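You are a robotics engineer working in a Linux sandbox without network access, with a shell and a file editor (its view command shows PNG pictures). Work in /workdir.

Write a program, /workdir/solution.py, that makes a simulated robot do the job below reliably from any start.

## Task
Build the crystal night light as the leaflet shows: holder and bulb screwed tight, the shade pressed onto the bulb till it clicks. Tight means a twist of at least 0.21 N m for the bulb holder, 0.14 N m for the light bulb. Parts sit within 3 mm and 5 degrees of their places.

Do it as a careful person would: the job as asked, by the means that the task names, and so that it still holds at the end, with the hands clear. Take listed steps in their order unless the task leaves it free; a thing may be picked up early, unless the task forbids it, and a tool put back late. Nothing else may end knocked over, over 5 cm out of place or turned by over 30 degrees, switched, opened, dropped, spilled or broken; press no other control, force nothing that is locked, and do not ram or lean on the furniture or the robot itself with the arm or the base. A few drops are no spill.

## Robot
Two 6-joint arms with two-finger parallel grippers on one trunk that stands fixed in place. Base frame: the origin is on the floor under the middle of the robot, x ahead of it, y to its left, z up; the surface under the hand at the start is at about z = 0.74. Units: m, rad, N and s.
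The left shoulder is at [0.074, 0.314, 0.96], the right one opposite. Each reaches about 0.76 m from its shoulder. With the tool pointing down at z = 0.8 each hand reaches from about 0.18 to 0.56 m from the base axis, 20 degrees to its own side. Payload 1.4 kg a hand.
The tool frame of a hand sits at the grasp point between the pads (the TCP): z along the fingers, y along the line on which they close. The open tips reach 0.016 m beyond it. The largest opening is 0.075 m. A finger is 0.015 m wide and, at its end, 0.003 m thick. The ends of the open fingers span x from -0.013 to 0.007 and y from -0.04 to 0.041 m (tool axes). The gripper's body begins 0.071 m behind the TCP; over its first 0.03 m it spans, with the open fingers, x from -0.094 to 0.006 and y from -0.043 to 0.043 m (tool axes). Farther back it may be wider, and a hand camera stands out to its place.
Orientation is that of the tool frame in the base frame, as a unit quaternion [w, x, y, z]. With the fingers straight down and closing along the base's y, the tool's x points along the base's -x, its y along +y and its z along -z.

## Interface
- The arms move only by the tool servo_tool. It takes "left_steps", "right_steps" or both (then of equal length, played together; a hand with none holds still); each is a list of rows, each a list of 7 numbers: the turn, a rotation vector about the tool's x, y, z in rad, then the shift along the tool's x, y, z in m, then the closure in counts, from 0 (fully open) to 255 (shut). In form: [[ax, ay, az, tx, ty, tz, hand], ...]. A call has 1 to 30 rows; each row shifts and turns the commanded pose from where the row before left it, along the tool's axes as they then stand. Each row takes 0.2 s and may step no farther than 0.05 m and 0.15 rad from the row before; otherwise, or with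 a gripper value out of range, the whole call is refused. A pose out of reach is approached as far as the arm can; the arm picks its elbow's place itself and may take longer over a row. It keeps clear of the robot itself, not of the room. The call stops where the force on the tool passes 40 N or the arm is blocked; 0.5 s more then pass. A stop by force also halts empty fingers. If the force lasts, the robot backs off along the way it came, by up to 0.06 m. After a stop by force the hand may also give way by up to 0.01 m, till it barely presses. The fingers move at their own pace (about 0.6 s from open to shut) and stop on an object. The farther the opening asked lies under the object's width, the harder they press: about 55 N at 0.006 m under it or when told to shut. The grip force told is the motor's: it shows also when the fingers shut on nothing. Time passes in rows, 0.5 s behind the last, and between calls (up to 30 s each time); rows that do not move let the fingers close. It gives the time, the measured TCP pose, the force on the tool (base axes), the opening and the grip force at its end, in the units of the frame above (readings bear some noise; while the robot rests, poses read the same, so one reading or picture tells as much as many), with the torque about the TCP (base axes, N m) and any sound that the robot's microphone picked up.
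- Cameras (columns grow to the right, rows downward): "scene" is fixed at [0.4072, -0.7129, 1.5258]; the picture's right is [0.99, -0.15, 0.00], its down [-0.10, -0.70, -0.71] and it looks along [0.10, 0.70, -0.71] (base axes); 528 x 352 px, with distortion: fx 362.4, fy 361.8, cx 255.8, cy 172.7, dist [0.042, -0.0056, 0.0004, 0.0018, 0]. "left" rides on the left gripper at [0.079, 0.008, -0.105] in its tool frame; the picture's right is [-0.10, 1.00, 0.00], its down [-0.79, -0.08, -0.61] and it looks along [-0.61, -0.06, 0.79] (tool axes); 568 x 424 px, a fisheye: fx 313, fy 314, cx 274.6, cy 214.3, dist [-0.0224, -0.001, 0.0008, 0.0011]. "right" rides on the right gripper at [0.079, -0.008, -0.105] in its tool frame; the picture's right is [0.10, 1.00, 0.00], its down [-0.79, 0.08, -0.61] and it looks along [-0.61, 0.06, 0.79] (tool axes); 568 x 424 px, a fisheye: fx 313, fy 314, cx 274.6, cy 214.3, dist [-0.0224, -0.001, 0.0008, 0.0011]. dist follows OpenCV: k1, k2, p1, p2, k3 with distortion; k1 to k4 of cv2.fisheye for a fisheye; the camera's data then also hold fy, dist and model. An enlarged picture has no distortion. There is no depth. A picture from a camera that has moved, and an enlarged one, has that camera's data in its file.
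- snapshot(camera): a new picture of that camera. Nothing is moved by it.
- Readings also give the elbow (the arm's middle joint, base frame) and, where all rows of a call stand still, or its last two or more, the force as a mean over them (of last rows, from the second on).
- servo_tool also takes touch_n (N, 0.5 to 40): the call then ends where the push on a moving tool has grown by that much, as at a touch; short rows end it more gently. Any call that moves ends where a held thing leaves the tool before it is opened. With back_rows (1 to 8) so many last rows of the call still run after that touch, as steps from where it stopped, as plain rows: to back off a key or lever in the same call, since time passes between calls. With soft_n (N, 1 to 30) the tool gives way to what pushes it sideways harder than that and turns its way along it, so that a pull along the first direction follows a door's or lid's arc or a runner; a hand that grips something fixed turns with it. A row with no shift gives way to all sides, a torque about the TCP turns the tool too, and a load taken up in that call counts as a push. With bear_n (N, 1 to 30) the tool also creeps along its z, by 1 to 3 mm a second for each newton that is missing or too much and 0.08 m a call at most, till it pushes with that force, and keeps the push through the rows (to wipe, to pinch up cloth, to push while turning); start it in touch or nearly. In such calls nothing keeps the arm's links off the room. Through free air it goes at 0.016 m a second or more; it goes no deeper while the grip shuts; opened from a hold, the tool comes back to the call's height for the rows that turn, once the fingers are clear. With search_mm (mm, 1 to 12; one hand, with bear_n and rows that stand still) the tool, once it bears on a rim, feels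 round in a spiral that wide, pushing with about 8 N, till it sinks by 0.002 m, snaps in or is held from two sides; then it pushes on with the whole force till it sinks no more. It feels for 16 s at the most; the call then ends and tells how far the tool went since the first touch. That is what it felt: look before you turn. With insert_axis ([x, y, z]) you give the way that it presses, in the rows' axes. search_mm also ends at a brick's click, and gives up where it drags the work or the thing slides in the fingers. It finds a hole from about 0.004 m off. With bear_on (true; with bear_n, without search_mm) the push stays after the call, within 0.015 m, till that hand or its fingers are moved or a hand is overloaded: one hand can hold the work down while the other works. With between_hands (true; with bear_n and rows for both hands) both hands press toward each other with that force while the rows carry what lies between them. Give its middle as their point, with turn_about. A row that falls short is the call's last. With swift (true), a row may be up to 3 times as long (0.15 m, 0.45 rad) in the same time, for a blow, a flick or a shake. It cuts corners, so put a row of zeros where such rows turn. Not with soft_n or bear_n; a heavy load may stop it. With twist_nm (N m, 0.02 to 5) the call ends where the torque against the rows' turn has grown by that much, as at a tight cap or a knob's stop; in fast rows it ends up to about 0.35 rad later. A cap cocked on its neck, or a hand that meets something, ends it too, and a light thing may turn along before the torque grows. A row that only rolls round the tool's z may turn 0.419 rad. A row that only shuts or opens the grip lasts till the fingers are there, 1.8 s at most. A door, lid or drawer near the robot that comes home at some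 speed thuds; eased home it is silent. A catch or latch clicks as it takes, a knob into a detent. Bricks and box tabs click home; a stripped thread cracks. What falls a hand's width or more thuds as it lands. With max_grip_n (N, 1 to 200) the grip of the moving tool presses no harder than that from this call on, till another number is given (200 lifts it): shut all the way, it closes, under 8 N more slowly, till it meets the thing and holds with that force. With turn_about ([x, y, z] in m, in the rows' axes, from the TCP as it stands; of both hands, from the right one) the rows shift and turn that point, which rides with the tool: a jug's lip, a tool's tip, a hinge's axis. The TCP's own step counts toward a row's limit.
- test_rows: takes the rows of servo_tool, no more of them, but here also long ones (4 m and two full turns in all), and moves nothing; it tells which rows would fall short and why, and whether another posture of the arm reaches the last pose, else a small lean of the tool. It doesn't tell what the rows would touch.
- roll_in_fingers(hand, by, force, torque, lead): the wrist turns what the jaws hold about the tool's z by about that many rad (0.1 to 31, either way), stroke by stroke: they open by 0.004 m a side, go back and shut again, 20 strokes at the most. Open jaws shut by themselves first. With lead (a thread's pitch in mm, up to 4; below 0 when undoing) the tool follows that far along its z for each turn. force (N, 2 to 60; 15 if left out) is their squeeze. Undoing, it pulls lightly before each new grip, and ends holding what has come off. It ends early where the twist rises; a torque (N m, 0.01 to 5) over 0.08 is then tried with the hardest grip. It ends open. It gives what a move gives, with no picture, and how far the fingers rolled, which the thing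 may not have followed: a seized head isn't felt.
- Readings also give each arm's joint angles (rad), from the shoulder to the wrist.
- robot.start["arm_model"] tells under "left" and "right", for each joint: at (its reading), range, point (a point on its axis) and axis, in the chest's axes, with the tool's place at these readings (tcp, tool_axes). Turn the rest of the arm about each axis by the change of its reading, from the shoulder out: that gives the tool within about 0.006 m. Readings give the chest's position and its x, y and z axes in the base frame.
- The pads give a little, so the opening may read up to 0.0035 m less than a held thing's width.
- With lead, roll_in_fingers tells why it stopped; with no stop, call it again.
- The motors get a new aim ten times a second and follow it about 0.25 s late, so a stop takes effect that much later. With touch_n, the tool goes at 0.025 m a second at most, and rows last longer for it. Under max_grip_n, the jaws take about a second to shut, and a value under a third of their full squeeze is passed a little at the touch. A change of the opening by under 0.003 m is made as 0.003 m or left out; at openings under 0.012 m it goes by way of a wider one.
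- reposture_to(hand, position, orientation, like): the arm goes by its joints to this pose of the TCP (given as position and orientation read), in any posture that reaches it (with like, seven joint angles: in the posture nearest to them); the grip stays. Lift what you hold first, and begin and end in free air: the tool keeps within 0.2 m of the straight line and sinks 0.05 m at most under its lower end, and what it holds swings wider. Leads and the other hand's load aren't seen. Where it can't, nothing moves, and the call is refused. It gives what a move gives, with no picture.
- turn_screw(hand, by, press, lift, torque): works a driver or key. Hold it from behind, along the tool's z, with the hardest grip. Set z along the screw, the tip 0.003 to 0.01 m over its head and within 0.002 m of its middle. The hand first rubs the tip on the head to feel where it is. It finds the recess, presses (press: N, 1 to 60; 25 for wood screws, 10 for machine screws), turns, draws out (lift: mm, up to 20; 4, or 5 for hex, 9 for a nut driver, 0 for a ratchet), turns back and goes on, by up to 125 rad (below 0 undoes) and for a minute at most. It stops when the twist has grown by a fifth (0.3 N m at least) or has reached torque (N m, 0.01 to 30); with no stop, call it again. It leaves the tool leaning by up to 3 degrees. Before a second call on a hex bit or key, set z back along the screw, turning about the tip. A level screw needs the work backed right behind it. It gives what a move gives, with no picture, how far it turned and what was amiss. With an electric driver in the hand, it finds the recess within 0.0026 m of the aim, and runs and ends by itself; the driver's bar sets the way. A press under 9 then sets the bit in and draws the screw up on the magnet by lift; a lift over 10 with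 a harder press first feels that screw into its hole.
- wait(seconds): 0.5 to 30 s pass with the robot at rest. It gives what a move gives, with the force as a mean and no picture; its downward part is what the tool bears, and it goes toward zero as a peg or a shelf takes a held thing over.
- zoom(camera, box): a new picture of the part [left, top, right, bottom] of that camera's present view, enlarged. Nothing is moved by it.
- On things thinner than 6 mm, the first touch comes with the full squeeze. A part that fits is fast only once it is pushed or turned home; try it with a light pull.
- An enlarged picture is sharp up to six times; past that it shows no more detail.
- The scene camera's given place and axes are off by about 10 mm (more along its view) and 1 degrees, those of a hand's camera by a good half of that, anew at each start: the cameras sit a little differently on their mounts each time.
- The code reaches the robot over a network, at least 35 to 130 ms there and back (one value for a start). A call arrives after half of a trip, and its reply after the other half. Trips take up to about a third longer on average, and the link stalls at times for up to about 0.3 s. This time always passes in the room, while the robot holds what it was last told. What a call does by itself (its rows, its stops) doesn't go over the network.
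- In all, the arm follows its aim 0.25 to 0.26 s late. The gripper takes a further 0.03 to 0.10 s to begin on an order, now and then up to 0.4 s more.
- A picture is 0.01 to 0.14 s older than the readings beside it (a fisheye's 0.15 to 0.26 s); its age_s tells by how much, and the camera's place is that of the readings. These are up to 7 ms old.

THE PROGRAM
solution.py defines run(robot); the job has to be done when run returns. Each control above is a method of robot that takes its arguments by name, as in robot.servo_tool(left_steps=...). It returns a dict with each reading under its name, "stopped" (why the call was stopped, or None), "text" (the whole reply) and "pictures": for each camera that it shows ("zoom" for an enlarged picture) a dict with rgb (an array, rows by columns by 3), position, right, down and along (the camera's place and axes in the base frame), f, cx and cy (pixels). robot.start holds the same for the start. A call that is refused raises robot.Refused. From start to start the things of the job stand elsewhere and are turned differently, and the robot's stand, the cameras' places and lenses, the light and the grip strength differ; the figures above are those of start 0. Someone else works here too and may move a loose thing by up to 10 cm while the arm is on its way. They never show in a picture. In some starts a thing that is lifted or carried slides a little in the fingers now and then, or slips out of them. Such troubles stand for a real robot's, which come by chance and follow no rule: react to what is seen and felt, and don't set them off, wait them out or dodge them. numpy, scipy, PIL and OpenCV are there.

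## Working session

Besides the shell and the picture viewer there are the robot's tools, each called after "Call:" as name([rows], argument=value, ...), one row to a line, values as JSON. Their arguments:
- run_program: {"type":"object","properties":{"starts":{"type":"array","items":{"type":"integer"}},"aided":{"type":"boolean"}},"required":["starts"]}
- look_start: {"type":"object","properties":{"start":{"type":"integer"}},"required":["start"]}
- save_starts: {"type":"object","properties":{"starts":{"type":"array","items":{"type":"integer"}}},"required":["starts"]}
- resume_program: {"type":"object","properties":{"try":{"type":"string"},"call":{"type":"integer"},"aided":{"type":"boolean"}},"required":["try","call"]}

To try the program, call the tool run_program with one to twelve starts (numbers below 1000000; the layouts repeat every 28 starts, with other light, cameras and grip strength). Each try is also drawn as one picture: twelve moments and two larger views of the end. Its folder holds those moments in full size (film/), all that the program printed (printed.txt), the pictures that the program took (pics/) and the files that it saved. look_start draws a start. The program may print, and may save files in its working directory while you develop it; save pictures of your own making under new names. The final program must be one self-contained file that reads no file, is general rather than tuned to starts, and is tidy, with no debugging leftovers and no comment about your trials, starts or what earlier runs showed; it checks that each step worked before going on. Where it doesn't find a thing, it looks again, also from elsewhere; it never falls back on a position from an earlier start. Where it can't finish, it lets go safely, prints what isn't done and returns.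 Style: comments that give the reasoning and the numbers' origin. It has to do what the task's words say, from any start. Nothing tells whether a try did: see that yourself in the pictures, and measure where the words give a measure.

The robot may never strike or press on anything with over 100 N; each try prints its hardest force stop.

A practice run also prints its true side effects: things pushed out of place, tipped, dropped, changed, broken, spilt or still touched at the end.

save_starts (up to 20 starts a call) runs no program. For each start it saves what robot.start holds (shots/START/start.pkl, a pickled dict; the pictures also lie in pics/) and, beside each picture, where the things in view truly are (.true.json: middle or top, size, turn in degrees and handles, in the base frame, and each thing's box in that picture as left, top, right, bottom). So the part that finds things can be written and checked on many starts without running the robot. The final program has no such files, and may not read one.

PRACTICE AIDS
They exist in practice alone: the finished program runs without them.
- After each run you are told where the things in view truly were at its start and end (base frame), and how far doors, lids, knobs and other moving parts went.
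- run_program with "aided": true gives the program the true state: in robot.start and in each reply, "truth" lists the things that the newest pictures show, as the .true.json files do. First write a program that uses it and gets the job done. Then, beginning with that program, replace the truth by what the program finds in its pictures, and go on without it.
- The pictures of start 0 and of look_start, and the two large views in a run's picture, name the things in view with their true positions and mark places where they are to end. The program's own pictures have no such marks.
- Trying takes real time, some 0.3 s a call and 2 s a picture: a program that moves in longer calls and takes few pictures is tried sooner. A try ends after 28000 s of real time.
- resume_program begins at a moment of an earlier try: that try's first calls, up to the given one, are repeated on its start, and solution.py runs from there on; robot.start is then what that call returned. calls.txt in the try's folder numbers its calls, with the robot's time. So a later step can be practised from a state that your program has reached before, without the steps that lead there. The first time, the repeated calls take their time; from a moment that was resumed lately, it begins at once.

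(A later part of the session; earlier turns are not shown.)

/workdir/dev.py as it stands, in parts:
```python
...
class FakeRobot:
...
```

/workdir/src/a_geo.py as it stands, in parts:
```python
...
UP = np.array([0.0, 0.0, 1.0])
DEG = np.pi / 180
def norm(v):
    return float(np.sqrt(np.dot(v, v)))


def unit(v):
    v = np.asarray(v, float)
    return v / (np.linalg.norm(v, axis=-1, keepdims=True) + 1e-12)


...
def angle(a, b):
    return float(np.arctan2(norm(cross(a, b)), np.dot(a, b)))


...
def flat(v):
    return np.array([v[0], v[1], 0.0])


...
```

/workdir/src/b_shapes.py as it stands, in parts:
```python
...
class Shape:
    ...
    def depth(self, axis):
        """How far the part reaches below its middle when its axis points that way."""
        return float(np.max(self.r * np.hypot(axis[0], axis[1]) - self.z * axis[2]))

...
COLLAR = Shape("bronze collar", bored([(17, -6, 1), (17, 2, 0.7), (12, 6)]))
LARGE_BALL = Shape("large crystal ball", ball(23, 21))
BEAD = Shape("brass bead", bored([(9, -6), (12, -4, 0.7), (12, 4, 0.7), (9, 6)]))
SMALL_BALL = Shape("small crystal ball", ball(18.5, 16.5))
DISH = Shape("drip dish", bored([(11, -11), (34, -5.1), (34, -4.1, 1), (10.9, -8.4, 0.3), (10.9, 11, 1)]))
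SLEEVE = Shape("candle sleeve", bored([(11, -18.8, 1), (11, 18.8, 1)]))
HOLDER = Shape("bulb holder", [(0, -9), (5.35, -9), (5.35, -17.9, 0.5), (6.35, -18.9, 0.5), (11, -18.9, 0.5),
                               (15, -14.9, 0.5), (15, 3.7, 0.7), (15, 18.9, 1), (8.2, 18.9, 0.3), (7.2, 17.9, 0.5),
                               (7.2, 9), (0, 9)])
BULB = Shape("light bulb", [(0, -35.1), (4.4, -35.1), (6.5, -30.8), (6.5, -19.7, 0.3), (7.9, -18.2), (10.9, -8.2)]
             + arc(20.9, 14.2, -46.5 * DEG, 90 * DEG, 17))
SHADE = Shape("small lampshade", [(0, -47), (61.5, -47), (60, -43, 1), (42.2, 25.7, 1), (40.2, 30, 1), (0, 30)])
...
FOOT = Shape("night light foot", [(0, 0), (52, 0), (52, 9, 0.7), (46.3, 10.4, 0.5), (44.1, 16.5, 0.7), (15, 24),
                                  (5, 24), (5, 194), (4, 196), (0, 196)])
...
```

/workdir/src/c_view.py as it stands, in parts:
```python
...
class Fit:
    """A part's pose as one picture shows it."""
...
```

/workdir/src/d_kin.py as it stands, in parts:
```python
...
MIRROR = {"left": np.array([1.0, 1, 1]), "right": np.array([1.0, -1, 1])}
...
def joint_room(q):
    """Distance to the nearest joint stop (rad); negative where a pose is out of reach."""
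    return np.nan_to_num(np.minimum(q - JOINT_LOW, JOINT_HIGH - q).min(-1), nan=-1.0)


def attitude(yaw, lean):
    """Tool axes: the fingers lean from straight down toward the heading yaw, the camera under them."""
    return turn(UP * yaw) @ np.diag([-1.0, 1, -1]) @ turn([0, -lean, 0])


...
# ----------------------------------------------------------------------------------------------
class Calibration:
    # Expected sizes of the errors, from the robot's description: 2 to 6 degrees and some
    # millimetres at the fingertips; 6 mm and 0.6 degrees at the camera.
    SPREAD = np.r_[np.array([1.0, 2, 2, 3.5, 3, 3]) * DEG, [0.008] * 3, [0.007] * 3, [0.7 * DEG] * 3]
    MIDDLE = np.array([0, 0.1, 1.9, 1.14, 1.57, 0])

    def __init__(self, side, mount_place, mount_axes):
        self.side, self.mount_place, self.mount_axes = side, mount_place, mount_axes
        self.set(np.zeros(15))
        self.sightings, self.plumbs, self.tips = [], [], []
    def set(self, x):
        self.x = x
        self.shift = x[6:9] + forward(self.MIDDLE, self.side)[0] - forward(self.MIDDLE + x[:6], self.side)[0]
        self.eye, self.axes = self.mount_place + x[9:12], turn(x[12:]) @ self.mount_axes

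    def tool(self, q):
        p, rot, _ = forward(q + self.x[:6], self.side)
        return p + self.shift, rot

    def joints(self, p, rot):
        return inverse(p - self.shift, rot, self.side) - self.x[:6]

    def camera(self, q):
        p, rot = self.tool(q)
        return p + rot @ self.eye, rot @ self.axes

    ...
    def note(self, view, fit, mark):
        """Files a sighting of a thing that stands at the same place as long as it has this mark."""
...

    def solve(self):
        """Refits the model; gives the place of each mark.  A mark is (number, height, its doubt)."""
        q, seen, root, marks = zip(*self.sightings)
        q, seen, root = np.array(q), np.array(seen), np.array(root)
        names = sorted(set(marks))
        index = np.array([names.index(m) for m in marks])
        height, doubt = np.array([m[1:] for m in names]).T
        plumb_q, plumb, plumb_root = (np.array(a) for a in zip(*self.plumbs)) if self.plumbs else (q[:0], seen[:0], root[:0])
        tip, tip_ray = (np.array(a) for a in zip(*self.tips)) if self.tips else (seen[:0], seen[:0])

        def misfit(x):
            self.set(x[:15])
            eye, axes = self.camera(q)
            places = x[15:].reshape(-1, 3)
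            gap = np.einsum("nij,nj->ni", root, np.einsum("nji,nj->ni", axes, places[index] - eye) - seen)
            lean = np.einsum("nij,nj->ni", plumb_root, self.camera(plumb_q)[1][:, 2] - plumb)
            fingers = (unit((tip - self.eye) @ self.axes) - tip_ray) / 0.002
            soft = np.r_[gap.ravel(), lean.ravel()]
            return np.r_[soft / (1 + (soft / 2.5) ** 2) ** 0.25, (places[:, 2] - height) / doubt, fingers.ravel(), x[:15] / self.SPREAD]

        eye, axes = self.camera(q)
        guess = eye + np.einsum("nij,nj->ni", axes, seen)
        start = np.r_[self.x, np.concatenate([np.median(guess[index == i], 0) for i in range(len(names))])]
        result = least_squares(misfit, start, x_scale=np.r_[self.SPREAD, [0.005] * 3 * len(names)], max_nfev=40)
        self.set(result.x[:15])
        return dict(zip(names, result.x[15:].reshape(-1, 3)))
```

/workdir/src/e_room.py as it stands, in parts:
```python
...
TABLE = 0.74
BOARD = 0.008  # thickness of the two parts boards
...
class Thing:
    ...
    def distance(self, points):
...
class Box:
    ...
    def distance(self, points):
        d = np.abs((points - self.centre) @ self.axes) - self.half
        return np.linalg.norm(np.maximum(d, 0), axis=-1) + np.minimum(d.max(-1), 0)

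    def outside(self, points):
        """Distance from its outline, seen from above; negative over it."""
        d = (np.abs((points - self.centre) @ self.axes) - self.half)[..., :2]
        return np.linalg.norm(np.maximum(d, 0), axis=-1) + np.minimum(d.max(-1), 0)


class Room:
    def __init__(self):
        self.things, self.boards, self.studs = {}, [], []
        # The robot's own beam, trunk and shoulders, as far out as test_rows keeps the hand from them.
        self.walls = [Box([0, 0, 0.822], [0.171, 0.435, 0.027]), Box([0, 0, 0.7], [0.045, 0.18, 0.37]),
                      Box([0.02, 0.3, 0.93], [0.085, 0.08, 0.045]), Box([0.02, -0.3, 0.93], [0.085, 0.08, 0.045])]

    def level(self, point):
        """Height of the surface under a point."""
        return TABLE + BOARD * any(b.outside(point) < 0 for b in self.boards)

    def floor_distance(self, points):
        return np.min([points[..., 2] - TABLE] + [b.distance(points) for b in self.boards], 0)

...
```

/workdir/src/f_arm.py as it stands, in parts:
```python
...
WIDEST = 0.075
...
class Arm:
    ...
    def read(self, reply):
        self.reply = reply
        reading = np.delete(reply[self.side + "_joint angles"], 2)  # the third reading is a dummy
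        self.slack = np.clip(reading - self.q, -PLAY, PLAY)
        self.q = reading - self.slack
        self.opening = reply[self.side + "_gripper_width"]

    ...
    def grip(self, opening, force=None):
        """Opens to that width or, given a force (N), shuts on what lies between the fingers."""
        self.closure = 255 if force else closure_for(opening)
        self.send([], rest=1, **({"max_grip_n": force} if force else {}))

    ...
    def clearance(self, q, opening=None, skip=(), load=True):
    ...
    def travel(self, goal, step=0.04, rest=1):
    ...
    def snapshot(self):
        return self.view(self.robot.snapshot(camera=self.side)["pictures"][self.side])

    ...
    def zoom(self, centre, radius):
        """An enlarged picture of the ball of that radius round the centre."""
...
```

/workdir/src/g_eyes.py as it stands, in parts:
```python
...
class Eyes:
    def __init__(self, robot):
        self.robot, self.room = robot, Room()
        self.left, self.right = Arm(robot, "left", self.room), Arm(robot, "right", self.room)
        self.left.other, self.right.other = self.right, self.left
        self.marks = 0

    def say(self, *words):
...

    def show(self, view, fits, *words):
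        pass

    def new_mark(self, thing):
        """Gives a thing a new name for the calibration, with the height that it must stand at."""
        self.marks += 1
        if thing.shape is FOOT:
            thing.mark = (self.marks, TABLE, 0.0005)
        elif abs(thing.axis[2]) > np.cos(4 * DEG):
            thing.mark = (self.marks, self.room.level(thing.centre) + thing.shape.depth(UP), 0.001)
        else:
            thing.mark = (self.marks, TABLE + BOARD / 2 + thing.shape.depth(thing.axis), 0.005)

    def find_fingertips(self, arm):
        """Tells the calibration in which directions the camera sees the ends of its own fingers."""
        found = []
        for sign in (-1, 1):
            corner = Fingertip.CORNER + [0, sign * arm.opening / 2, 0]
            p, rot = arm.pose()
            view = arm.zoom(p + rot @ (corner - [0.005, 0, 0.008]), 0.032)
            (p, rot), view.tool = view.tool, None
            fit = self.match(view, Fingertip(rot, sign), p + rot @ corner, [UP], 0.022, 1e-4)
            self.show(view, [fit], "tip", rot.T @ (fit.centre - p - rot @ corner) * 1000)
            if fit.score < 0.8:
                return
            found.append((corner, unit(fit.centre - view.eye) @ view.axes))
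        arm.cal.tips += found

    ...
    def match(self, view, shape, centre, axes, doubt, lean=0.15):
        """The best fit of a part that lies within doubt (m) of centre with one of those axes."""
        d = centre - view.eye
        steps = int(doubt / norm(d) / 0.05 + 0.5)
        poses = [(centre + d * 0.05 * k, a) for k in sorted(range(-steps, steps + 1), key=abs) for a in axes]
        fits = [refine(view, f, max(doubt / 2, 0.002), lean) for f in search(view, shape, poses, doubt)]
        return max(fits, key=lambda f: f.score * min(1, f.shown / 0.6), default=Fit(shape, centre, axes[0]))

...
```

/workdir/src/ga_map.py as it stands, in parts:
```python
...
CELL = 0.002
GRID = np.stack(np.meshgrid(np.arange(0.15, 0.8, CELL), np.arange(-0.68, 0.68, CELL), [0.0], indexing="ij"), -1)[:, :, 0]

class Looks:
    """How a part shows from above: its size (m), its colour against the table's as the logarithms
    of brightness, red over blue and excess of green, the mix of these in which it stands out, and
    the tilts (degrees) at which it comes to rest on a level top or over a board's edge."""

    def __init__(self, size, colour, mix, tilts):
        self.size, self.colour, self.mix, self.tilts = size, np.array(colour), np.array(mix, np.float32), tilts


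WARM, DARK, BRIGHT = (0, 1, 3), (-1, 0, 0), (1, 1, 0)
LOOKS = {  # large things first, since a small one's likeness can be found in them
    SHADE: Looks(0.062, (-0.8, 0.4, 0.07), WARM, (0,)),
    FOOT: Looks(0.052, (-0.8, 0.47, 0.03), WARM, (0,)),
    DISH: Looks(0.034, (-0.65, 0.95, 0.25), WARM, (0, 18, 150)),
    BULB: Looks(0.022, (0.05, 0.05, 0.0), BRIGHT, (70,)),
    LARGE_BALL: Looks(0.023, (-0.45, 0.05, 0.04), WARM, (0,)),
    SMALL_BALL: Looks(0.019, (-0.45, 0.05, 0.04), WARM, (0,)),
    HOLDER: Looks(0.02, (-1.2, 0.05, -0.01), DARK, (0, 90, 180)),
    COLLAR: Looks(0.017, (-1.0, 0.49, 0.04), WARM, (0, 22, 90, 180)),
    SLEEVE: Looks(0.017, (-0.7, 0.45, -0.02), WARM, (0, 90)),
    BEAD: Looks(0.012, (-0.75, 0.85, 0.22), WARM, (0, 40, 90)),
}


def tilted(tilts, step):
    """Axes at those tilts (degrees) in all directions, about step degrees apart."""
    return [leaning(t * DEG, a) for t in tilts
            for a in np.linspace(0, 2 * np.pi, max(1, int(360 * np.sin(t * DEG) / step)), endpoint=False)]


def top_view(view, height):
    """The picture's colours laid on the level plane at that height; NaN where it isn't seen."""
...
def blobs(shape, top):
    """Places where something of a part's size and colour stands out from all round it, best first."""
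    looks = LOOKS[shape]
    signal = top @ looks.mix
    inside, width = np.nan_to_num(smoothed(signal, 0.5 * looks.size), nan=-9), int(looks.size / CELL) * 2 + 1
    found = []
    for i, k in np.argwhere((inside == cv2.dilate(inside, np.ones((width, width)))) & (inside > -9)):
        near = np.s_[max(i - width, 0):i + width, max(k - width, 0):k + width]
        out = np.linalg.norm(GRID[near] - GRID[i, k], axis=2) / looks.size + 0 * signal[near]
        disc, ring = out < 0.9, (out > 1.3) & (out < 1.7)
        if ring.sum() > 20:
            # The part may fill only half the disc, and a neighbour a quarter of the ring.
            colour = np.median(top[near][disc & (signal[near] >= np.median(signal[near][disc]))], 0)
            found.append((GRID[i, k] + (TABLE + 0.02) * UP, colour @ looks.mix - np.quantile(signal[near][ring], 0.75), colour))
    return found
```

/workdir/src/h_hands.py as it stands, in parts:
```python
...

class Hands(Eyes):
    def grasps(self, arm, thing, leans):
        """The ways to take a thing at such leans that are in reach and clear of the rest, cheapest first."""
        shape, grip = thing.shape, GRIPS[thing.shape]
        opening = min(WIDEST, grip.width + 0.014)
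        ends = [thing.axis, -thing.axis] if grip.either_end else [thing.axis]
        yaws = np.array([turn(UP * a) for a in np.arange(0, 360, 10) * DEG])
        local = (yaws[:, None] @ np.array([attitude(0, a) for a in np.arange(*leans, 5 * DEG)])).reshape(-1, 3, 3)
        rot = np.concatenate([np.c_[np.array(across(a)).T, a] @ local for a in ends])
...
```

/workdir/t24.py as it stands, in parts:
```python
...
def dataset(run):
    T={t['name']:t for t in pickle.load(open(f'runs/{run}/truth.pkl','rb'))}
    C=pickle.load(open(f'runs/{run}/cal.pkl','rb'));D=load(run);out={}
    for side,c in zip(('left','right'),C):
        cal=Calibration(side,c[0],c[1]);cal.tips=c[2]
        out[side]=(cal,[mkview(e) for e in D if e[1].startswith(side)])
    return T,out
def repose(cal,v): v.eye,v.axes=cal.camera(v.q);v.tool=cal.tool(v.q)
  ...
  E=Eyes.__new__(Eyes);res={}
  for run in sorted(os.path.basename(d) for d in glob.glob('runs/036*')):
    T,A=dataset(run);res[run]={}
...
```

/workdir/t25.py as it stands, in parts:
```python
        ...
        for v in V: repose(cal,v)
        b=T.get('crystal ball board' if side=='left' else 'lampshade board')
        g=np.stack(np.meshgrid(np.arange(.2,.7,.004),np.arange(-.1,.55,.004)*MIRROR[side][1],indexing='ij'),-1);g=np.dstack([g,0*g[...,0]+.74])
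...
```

```bash
cd /workdir; python3 - <<'E'
s=open('src/ga_map.py').read()
a=s.index('class Looks');b=s.index('def tilted')
s=s[:a]+'''class Looks:
    """How a part shows from above: its radius there (m); its colour against the table's, as the
    logarithms of brightness, red over blue and excess of green; how far each of these may be off
    (twice what different light makes of them); the mix of them in which it stands out, and by how
    much at least; and the tilts (degrees) at which it can rest, on the level or over a board's edge."""

    def __init__(self, size, colour, bounds, mix, contrast, tilts):
        self.size, self.colour, self.bounds = size, np.array(colour), np.array(bounds)
        self.mix, self.contrast, self.tilts = np.array(mix, np.float32), contrast, tilts


WARM, DARK, BRIGHT = (0, 1, 3), (-1, 0, 0), (1, 1, 0)
LOOKS = {  # large things first, since a small one's likeness can be found in them
    SHADE: Looks(0.062, (-1.0, 0.41, 0.08), (0.7, 0.25, 0.07), WARM, 0.2, (0,)),
    FOOT: Looks(0.052, (-1.0, 0.54, 0.04), (0.6, 0.25, 0.04), WARM, 0.25, (0,)),
    DISH: Looks(0.034, (-1.0, 1.05, 0.26), (0.9, 0.7, 0.18), WARM, 0.5, (0, 18, 150)),
    BULB: Looks(0.022, (0.15, 0.05, -0.01), (0.3, 0.17, 0.03), BRIGHT, 0.08, (70,)),
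    HOLDER: Looks(0.02, (-1.55, 0.03, 0.0), (0.7, 0.28, 0.035), DARK, 0.35, (0, 90, 180)),
    COLLAR: Looks(0.017, (-1.1, 0.56, 0.04), (0.7, 0.22, 0.04), WARM, 0.3, (0, 22, 90, 180)),
    SLEEVE: Looks(0.017, (-0.8, 0.46, -0.02), (0.8, 0.24, 0.03), WARM, 0.15, (0, 90)),
    BEAD: Looks(0.012, (-0.9, 0.85, 0.22), (0.8, 0.45, 0.12), WARM, 0.5, (0, 40, 90)),
    LARGE_BALL: Looks(0.023, (-0.45, 0.11, 0.045), (0.6, 0.22, 0.03), WARM, 0.07, (0,)),
    SMALL_BALL: Looks(0.019, (-0.45, 0.11, 0.045), (0.6, 0.22, 0.03), WARM, 0.07, (0,)),
}
# The boards' pegs and socket block, which hold nothing: (ahead, left, width, height) from the middle, mm.
STUDS = {"left": [(-75, 70, 9, 10), (-75, -70, 9, 10), (-51, 0, 9, 10), (54, 70, 9, 10), (54, -70, 9, 10), (69, 0, 9, 10)],
         "right": [(-75, 61, 31, 14), (-75, -51, 9, 10)]}
BOARD_HALF = (0.13, 0.12, BOARD / 2)


'''+s[b:]
a=s.index("            found.append((GRID[i, k]")
s=s[:a]+'''            off = np.abs(colour - looks.colour) / looks.bounds
            if off.max() < 1 and colour @ looks.mix - np.quantile(signal[near][ring], 0.75) > looks.contrast:
                found.append((norm(off), GRID[i, k] + (TABLE + 0.02) * UP))
    return [place for _, place in sorted(found, key=lambda f: f[0])]


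def merged(tops):
    """The median of several top views."""
    count = np.isfinite(tops).sum(0, keepdims=True)
    return np.take_along_axis(np.sort(tops, 0), count // 2 * (count > 1), 0)[0]


def find_board(top, side):
    """The board on that side: the rectangle that is most clearly darker and bluer just inside its rim."""
    blue = np.nan_to_num(np.clip(-top[..., 1] - 0.4 * top[..., 0], 0.08, 0.26) - 0.17)
    mine = (np.abs(GRID[..., 1] * MIRROR[side][1] - 0.28) < 0.2) & (np.abs(GRID[..., 0] - 0.44) < 0.18)
    patch = np.stack(np.meshgrid(*[np.arange(-100, 101) * CELL] * 2, [0.0], indexing="ij"), -1)[:, :, 0]

    def best(yaw):
        out = Box([0, 0, 0], BOARD_HALF, yaw).outside(patch)
        stamp = (np.clip(-out / CELL, -1, 1) * np.exp(-(out / 0.02) ** 2)).astype(np.float32)
        score = cv2.filter2D(blue, -1, stamp, borderType=cv2.BORDER_CONSTANT) * mine
        return score.max(), score.argmax(), yaw

    rough = max(best(yaw) for yaw in np.arange(-44, 45, 4) * DEG)[2]
    _, cell, yaw = max(best(rough + more) for more in np.arange(-3, 3.1, 0.5) * DEG)
    return Box(GRID.reshape(-1, 3)[cell] + (TABLE + BOARD / 2) * UP, BOARD_HALF, yaw)


def front_edge(top):
    """How far ahead the table begins; before it lies the floor, which is dark and brown."""
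    light = (top[..., 0] - top[..., 1])[:, np.abs(GRID[0, :, 1]) < 0.5]
    floor = (light < -0.75).sum(1) >= (light > -0.75).sum(1)
    return GRID[np.argmin(floor), 0, 0]


# ----------------------------------------------------------------------------------------------
# Finding things
# ----------------------------------------------------------------------------------------------
# Places to look from, for the left hand: x, y, z of the TCP, heading and lean (degrees).  They are
# over the rod's tip, cover the table's half, and turn each joint both ways for the calibration.
LOOKOUTS = [(0.26, 0.3, 0.99, 0, 0), (0.42, 0.3, 0.98, 0, 5), (0.38, 0.25, 0.98, 70, 0), (0.36, 0.38, 0.98, -80, 0),
            (0.32, 0.15, 1.0, -45, 12), (0.3, 0.42, 0.98, 25, 5), (0.46, 0.2, 0.99, -10, 20)]


class Finder(Eyes):
    def identify(self, view, shape, centre, doubt, step):
        """The best fit of a part near that place, whichever way it rests."""
        return self.match(view, shape, centre, tilted(LOOKS[shape].tilts, step), doubt, 0.05 if shape is FOOT else 0.2)

    def scan(self, arm, doubt):
        """Takes a picture, shows the calibration the known things in it and looks for the others."""
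        view, things = arm.snapshot(), self.room.things
        top, taken = top_view(view, TABLE + 0.02), []
        for shape in LOOKS:
            known = things.get(shape)
            if known and not known.mark:
                continue
            fits = []
            for place in blobs(shape, top):
                place[2] = TABLE if shape is FOOT else TABLE + BOARD / 2 + shape.radius * (0.75 if shape.radius > 0.02 and shape is not DISH else 0.5)
                sight = np.linspace(place + 0.015 * UP, view.eye, 80)
                if any(t.distance(sight).min() < 0 for t in taken) or known and norm(flat(known.centre - place)) > doubt + shape.radius / 2:
                    continue
                wide = 0.008 + 0.45 * shape.reach if shape is not FOOT else 0.035
                fit = self.match(view, shape, place, [known.axis], wide) if known else self.identify(view, shape, place, wide, 30)
                if fit.score > 0.5 and fit.shown > 0.7:
                    fits.append(fit)
            for fit in sorted(fits, key=lambda f: -f.score)[:2]:
                seen = view
                if not known:
                    seen = arm.zoom(fit.centre, 1.3 * (shape.radius if shape is FOOT else shape.reach) + 0.006)
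                    fit = self.identify(seen, shape, fit.centre, 0.006, 15)
                    self.show(seen, [fit], "new", fit.centre * 1000, angle(fit.axis, UP) / DEG, (fit.centre[2] - shape.depth(fit.axis) * (shape is not FOOT) - TABLE) * 1000)
                    low = fit.centre[2] - (0 if shape is FOOT else shape.depth(fit.axis))
                    if fit.score < 0.55 or abs(low - TABLE - BOARD / 2) > doubt:
                        continue
                    things[shape] = Thing(shape, fit.centre, UP if shape is FOOT else fit.axis)
                    self.new_mark(things[shape])
                arm.cal.note(seen, fit, things[shape].mark)
                taken.append(Thing(shape, fit.centre, fit.axis))
                break
        self.show(view, [Fit(t.shape, t.centre, t.axis) for t in taken], "scan", quiet=True)
        return view

    def go_to_lookout(self, arm, x, y, z, yaw, lean):
        """Tells whether the hand could go there."""
        mirror = MIRROR[arm.side]
        q = arm.cal.joints(np.array([x, y, z]) * mirror, attitude(yaw * DEG * mirror[1], lean * DEG))
        if joint_room(q) < 0.02 or arm.clearance(q) < 0.03:
            return False
        arm.travel(q, rest=2)
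        return True

    def calibrate(self, arm):
        places = arm.cal.solve()
        for thing in self.room.things.values():
            thing.centre = places.get(thing.mark, thing.centre)

    def survey(self, arm):
        """Calibrates the arm and maps its half of the table."""
        views = []
        for lookout in LOOKOUTS:
            if self.go_to_lookout(arm, *lookout):
                if not arm.cal.tips:
                    arm.grip(WIDEST)
                    self.find_fingertips(arm)
                    arm.grip(0)  # shut fingers hide less
                    self.calibrate(arm)
                # Errors of 6 degrees misplace a thing by 5 cm at first.
                views.append(self.scan(arm, 0.05 if len(views) < 3 else 0.025))
                self.calibrate(arm)
        for view in views:
            (view.eye, view.axes), view.tool = arm.cal.camera(view.q), arm.cal.tool(view.q)
        top = merged([top_view(view, TABLE + BOARD / 2) for view in views])
        board = find_board(top, arm.side)
        self.room.boards.append(board)
        for x, y, width, height in np.array(STUDS[arm.side]) * 1e-3:
            self.room.studs.append(Box(board.centre + board.axes @ [x, y, (BOARD + height) / 2],
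                                       [width / 2, width / 2, height / 2], np.arctan2(*board.axes[1::-1, 0])))
        self.room.front = max(self.room.front, front_edge(top))
        for thing in self.room.things.values():
            if thing.mark and board.outside(thing.centre) < 0.1:
                thing.mark.height, thing.mark.doubt = self.room.rest_height(thing)
        self.calibrate(arm)
        return top


'''
open('src/ga_map.py','w').write(s)

s=open('src/g_eyes.py').read()
a=s.index('    def new_mark');b=s.index('    def find_fingertips')
s=s[:a]+'''    def new_mark(self, thing):
        """Makes a thing a landmark for the calibration, as long as it stays where it is."""
        thing.mark = Mark(*self.room.rest_height(thing))

'''+s[b:]
s=s.replace("        self.marks = 0\n","").replace("def show(self, view, fits, *words):","def show(self, view, fits, *words, quiet=False):")
open('src/g_eyes.py','w').write(s)

s=open('src/e_room.py').read()
s=s.replace("        self.things, self.boards, self.studs = {}, [], []\n","        self.things, self.boards, self.studs, self.front = {}, [], [], 0.0\n")
s=s.replace('''    def floor_distance''','''    def rest_height(self, thing):
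        """The height that a resting thing's middle must have, and how sure that is."""
        shape = thing.shape
        if shape is FOOT:
            return TABLE, 0.0005
        out = min([b.outside(thing.centre) for b in self.boards], default=1)
        if shape.radius < abs(out) and out < 0.1:
            return self.level(thing.centre) + shape.depth(thing.axis) - 0.0005, 0.0012
        return TABLE + BOARD / 2 + shape.depth(thing.axis), 0.005

    def floor_distance''')
open('src/e_room.py','w').write(s)

s=open('src/d_kin.py').read()
s=s.replace('''class Calibration:
''','''class Mark:
    """Stands for a thing as long as it stays in one place, whose height is known within doubt (m)."""

    def __init__(self, height, doubt):
        self.height, self.doubt = height, doubt


class Calibration:
''')
a=s.index('    def solve(self)')
s=s[:a]+'''    def solve(self):
        """Refits the model; gives the place of each mark."""
        def columns(rows, *shapes):
            return [np.array([row[i] for row in rows]).reshape(-1, *shape) for i, shape in enumerate(shapes)]

        marks = list(dict.fromkeys(row[3] for row in self.sightings))
        index = np.array([marks.index(row[3]) for row in self.sightings], int)
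        height, doubt = columns([(m.height, m.doubt) for m in marks], (), ())
        q, seen, root = columns(self.sightings, (6,), (3,), (3, 3))
        plumb_q, plumb, plumb_root = columns(self.plumbs, (6,), (3,), (3, 3))
        tip, tip_ray = columns(self.tips, (3,), (3,))

        def misfit(x):
            self.set(x[:15])
            eye, axes = self.camera(q)
            places = x[15:].reshape(-1, 3)
            gap = np.einsum("nij,nj->ni", root, np.einsum("nji,nj->ni", axes, places[index] - eye) - seen)
            lean = np.einsum("nij,nj->ni", plumb_root, self.camera(plumb_q)[1][:, 2] - plumb)
            fingers = (unit((tip - self.eye) @ self.axes) - tip_ray) / 0.002
            soft = np.r_[gap.ravel(), lean.ravel(), (places[:, 2] - height) / doubt]  # a misfit among these counts little
            return np.r_[soft / (1 + (soft / 2.5) ** 2) ** 0.25, fingers.ravel(), x[:15] / self.SPREAD]

        eye, axes = self.camera(q)
        guess = eye + np.einsum("nij,nj->ni", axes, seen)
        start = np.concatenate([self.x] + [np.median(guess[index == i], 0) for i in range(len(marks))])
        result = least_squares(misfit, start, x_scale=np.r_[self.SPREAD, [0.005] * 3 * len(marks)], max_nfev=40)
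        self.set(result.x[:15])
        return dict(zip(marks, result.x[15:].reshape(-1, 3)))


'''
open('src/d_kin.py','w').write(s)
s=open('src/h_hands.py').read()
s=s.replace('class Hands(Eyes)','class Hands(Finder)');open('src/h_hands.py','w').write(s)
E
cat > t28.py <<'E'
from t24 import *
# offline survey on recorded snapshots; zoom emulated by resampling
class J(Finder):
    def show(s,v,fits,*w,quiet=False):
        if w[0]=='new':
            t=np.array(s.T.get(fits[0].shape.name,{'centre':[0,0,0]})['centre']);e=norm(flat(t-fits[0].centre))
            if e>.05: print('   cand',fits[0].shape.name,'%.2f'%fits[0].score,*w[1:],'err',round(e*1000))
    def go_to_lookout(s,arm,*a):
        if not arm.V: return False
        arm.cur=arm.V.pop(0);return True
    def find_fingertips(s,arm): arm.cal.tips=arm.T
def fake(arm):
    def snap(): repose(arm.cal,arm.cur);return arm.cur
    arm.snapshot=snap;arm.zoom=lambda c,r:arm.cur;arm.grip=lambda *a:None
ims=[]
for run in sorted(os.path.basename(d) for d in glob.glob('runs/036*'))[int(sys.argv[1])::2]:
    T,A=dataset(run);j=J(FakeRobot());j.T=T;t0=time.time()
    for arm in (j.left,j.right):
        cal,arm.V=A[arm.side];arm.T=cal.tips;cal.tips=[];arm.cal=cal;fake(arm);top=j.survey(arm)
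    out=[]
    for s in LOOKS:
        t=j.room.things.get(s)
        out.append(s.name[-6:]+(' MISSING' if not t else ' %.0f/%.0f'%(norm(flat(t.centre-T[s.name]['centre']))*1000,(t.centre[2]-T[s.name]['centre'][2]+.098*(s is FOOT))*1000)))
    for b,n in zip(j.room.boards,('crystal ball board','lampshade board')):
        if n in T: out.append('B %.0f %.1f'%(norm(flat(b.centre-T[n]['centre']))*1000,np.arctan2(b.axes[1,0],b.axes[0,0])/DEG-T[n]['yaw']-90))
    print(run[-2:],*out,'front %.3f'%j.room.front,'%.0fs'%(time.time()-t0),flush=True)
E
(OMP_NUM_THREADS=1 python3 t28.py 0 > v/o0.txt 2>&1 & OMP_NUM_THREADS=1 python3 t28.py 1 > v/o1.txt 2>&1; wait); cat v/o0.txt v/o1.txt
```

```text
   cand light bulb 0.67 [ 528.59 -265.41  734.9 ] 74.2379052254851 -22.101753150426283 err 95
   cand small crystal ball 0.67 [ 486.66 -218.79  771.72] 19.39549473436422 13.382103411629043 err 652
   cand bulb holder 0.69 [491.28 183.1  699.17] 8.40489438883694 -61.13412972916266 err 547
28 pshade 2/1 t foot 5/0 p dish 3/4 t bulb 1/-0 holder 1/0 collar 19/0 sleeve 11/-0 s bead 17/-4 l ball 12/1 l ball 637/4 B 4 -1.0 front 0.252 8s
   cand small lampshade 0.51 [ 668.24 -283.08  772.52] 2.154251914224253 -16.757676445389723 err 201
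   cand light bulb 0.76 [ 342.97 -367.13  740.74] 71.46271239396408 -15.626488389155146 err 55
30 pshade 4/-3 t foot 5/0 p dish 2/1 t bulb 3/-4 holder 5/-2 collar 3/1 sleeve 1/-0 s bead 20/2 l ball 9/0 l ball 10/1 B 3 0.5 B 4 0.0 front 0.200 8s
   cand bulb holder 0.53 [285.78 -99.16 744.23] 5.265593226080839 -15.595839500402665 err 229
   cand light bulb 0.77 [675.15 -21.8  787.2 ] 76.15719996347785 29.707657539935205 err 476
32 pshade 5/-1 t foot 8/-0 p dish 7/0 t bulb 480/2 holder 4/0 collar 9/-1 sleeve 2/2 s bead 3/1 l ball 9/2 l ball 7/0 B 9 0.5 B 7 -1.0 front 0.150 8s
   cand bulb holder 0.73 [142.64 155.88 752.81] 92.8936777785004 -3.1273554203593568 err 645
   cand bronze collar 0.66 [ 655.22 -183.95  770.06] 80.92928690740949 12.331495788221236 err 402
   cand light bulb 0.59 [620.86  19.91 764.71] 65.80764513858612 6.163081279068061 err 507
37 pshade 2/-1 t foot 2/-0 p dish 4/5 t bulb 509/-2 holder 641/-8 collar 396/8 sleeve 9/-0 s bead 2/1 l ball 12/-3 l ball 5/1 B 5 0.0 B 4 0.0 front 0.152 8s
   cand light bulb 0.64 [618.3  -76.68 742.46] 63.17102989053518 -17.31107853266467 err 341
   cand bulb holder 0.50 [160.   106.52 753.82] 89.69926567970681 -1.2595418212264509 err 472
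40 pshade 3/2 t foot 2/-0 p dish 3/7 t bulb 338/-1 holder 3/1 collar 12/3 sleeve 1/-0 s bead 2/4 l ball 12/0 l ball 24/1 B 1 0.0 B 5 -0.5 front 0.250 7s
   cand light bulb 0.55 [ 266.02 -355.19  728.18] 65.60832814560557 -30.46402121433811 err 174
   cand bulb holder 0.63 [148.96  93.23 781.72] 90.2814352106855 26.628965577962905 err 392
45 pshade 3/1 t foot 3/-0 p dish 4/-0 t bulb 3/0 holder 385/-3 collar 2/-1 sleeve 8/-4 s bead 7/3 l ball 2/0 l ball 8/-1 B 3 -0.5 B 4 -0.5 front 0.252 8s
   cand bulb holder 0.51 [399.09 338.93 748.89] 5.1509612995475775 -10.92192773454892 err 534
   cand bulb holder 0.58 [ 145.24 -220.99  770.56] 91.54389503929451 15.05973308713382 err 181
29 pshade 2/3 t foot 11/0 p dish 4/-1 t bulb 3/1 holder 198/-3 collar 3/0 sleeve 20/2 s bead 3/2 l ball 11/0 l ball 18/0 B 3 0.0 B 3 -1.5 front 0.258 8s
   cand light bulb 0.57 [ 591.18 -195.72  772.41] 63.35726511309822 12.74099920082794 err 284
   cand bulb holder 0.59 [628.45 196.7  763.5 ] 94.24728175126165 7.145797637107543 err 538
31 pshade 5/-2 t foot 3/-0 p dish 6/2 t bulb 291/-0 holder 543/-3 collar 3/-1 sleeve 3/-1 s bead 6/0 l ball 19/-3 l ball 18/-3 B 4 0.5 B 4 0.5 front 0.298 7s
   cand bulb holder 0.56 [136.57  50.39 734.85] 93.54153133089947 -21.291451770320325 err 427
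34 pshade 3/0 t foot 7/-0 p dish 2/-0 t bulb 5/6 holder 439/5 collar 25/2 sleeve 2/-1 s bead 28/5 l ball 1/0 l ball 17/-2 B 1 -1.0 B 8 -1.0 front 0.152 8s
   cand light bulb 0.52 [653.15  44.15 746.97] 64.50652143522804 -12.149111059195139 err 491
   cand small lampshade 0.52 [ 730.81 -139.48  786.45] 2.087696837993676 -2.7634231818989274 err 380
   cand bulb holder 0.68 [799.02  80.93 755.8 ] 94.62373014635467 -0.6788466605202048 err 705
38 pshade 7/-0 t foot 5/-0 p dish 5/3 t bulb 7/1 holder 687/-3 collar 18/1 sleeve 5/1 s bead 8/0 l ball 2/3 l ball 5/-1 B 6 -0.5 B 11 0.0 front 0.248 8s
   cand light bulb 0.65 [ 652.29 -200.86  766.76] 85.18585965653254 7.057787164281848 err 438
44 pshade 4/-3 t foot 6/0 p dish 15/4 t bulb 412/8 holder 2/-5 collar 3/1 sleeve 3/-0 s bead 2/2 l ball 14/0 l ball 4/4 B 2 1.5 B 2 0.5 front 0.154 8s
   cand small lampshade 0.55 [ 628.95 -238.83  738.29] 7.5752582322882125 -56.411633578994035 err 237
   cand small lampshade 0.43 [307.13  44.82 753.87] 0.4630298107203948 -33.62186270171064 err 295
   cand bulb holder 0.54 [136.46  70.79 756.52] 88.90476101678573 1.2419374774645942 err 527
   cand bulb holder 0.53 [135.2  -11.18 750.36] 90.0231746986759 -4.652259197784558 err 458
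   cand light bulb 0.60 [441.94 258.5  765.91] 66.412994839165 7.6286783296182215 err 750
46 pshade 4/2 t foot 9/0 p dish 24/0 t bulb 734/10 holder 3/-0 collar 35/-1 sleeve 4/1 s bead 20/0 l ball 29/0 l ball 4/2 B 8 0.5 B 5 0.0 front 0.154 9s
```

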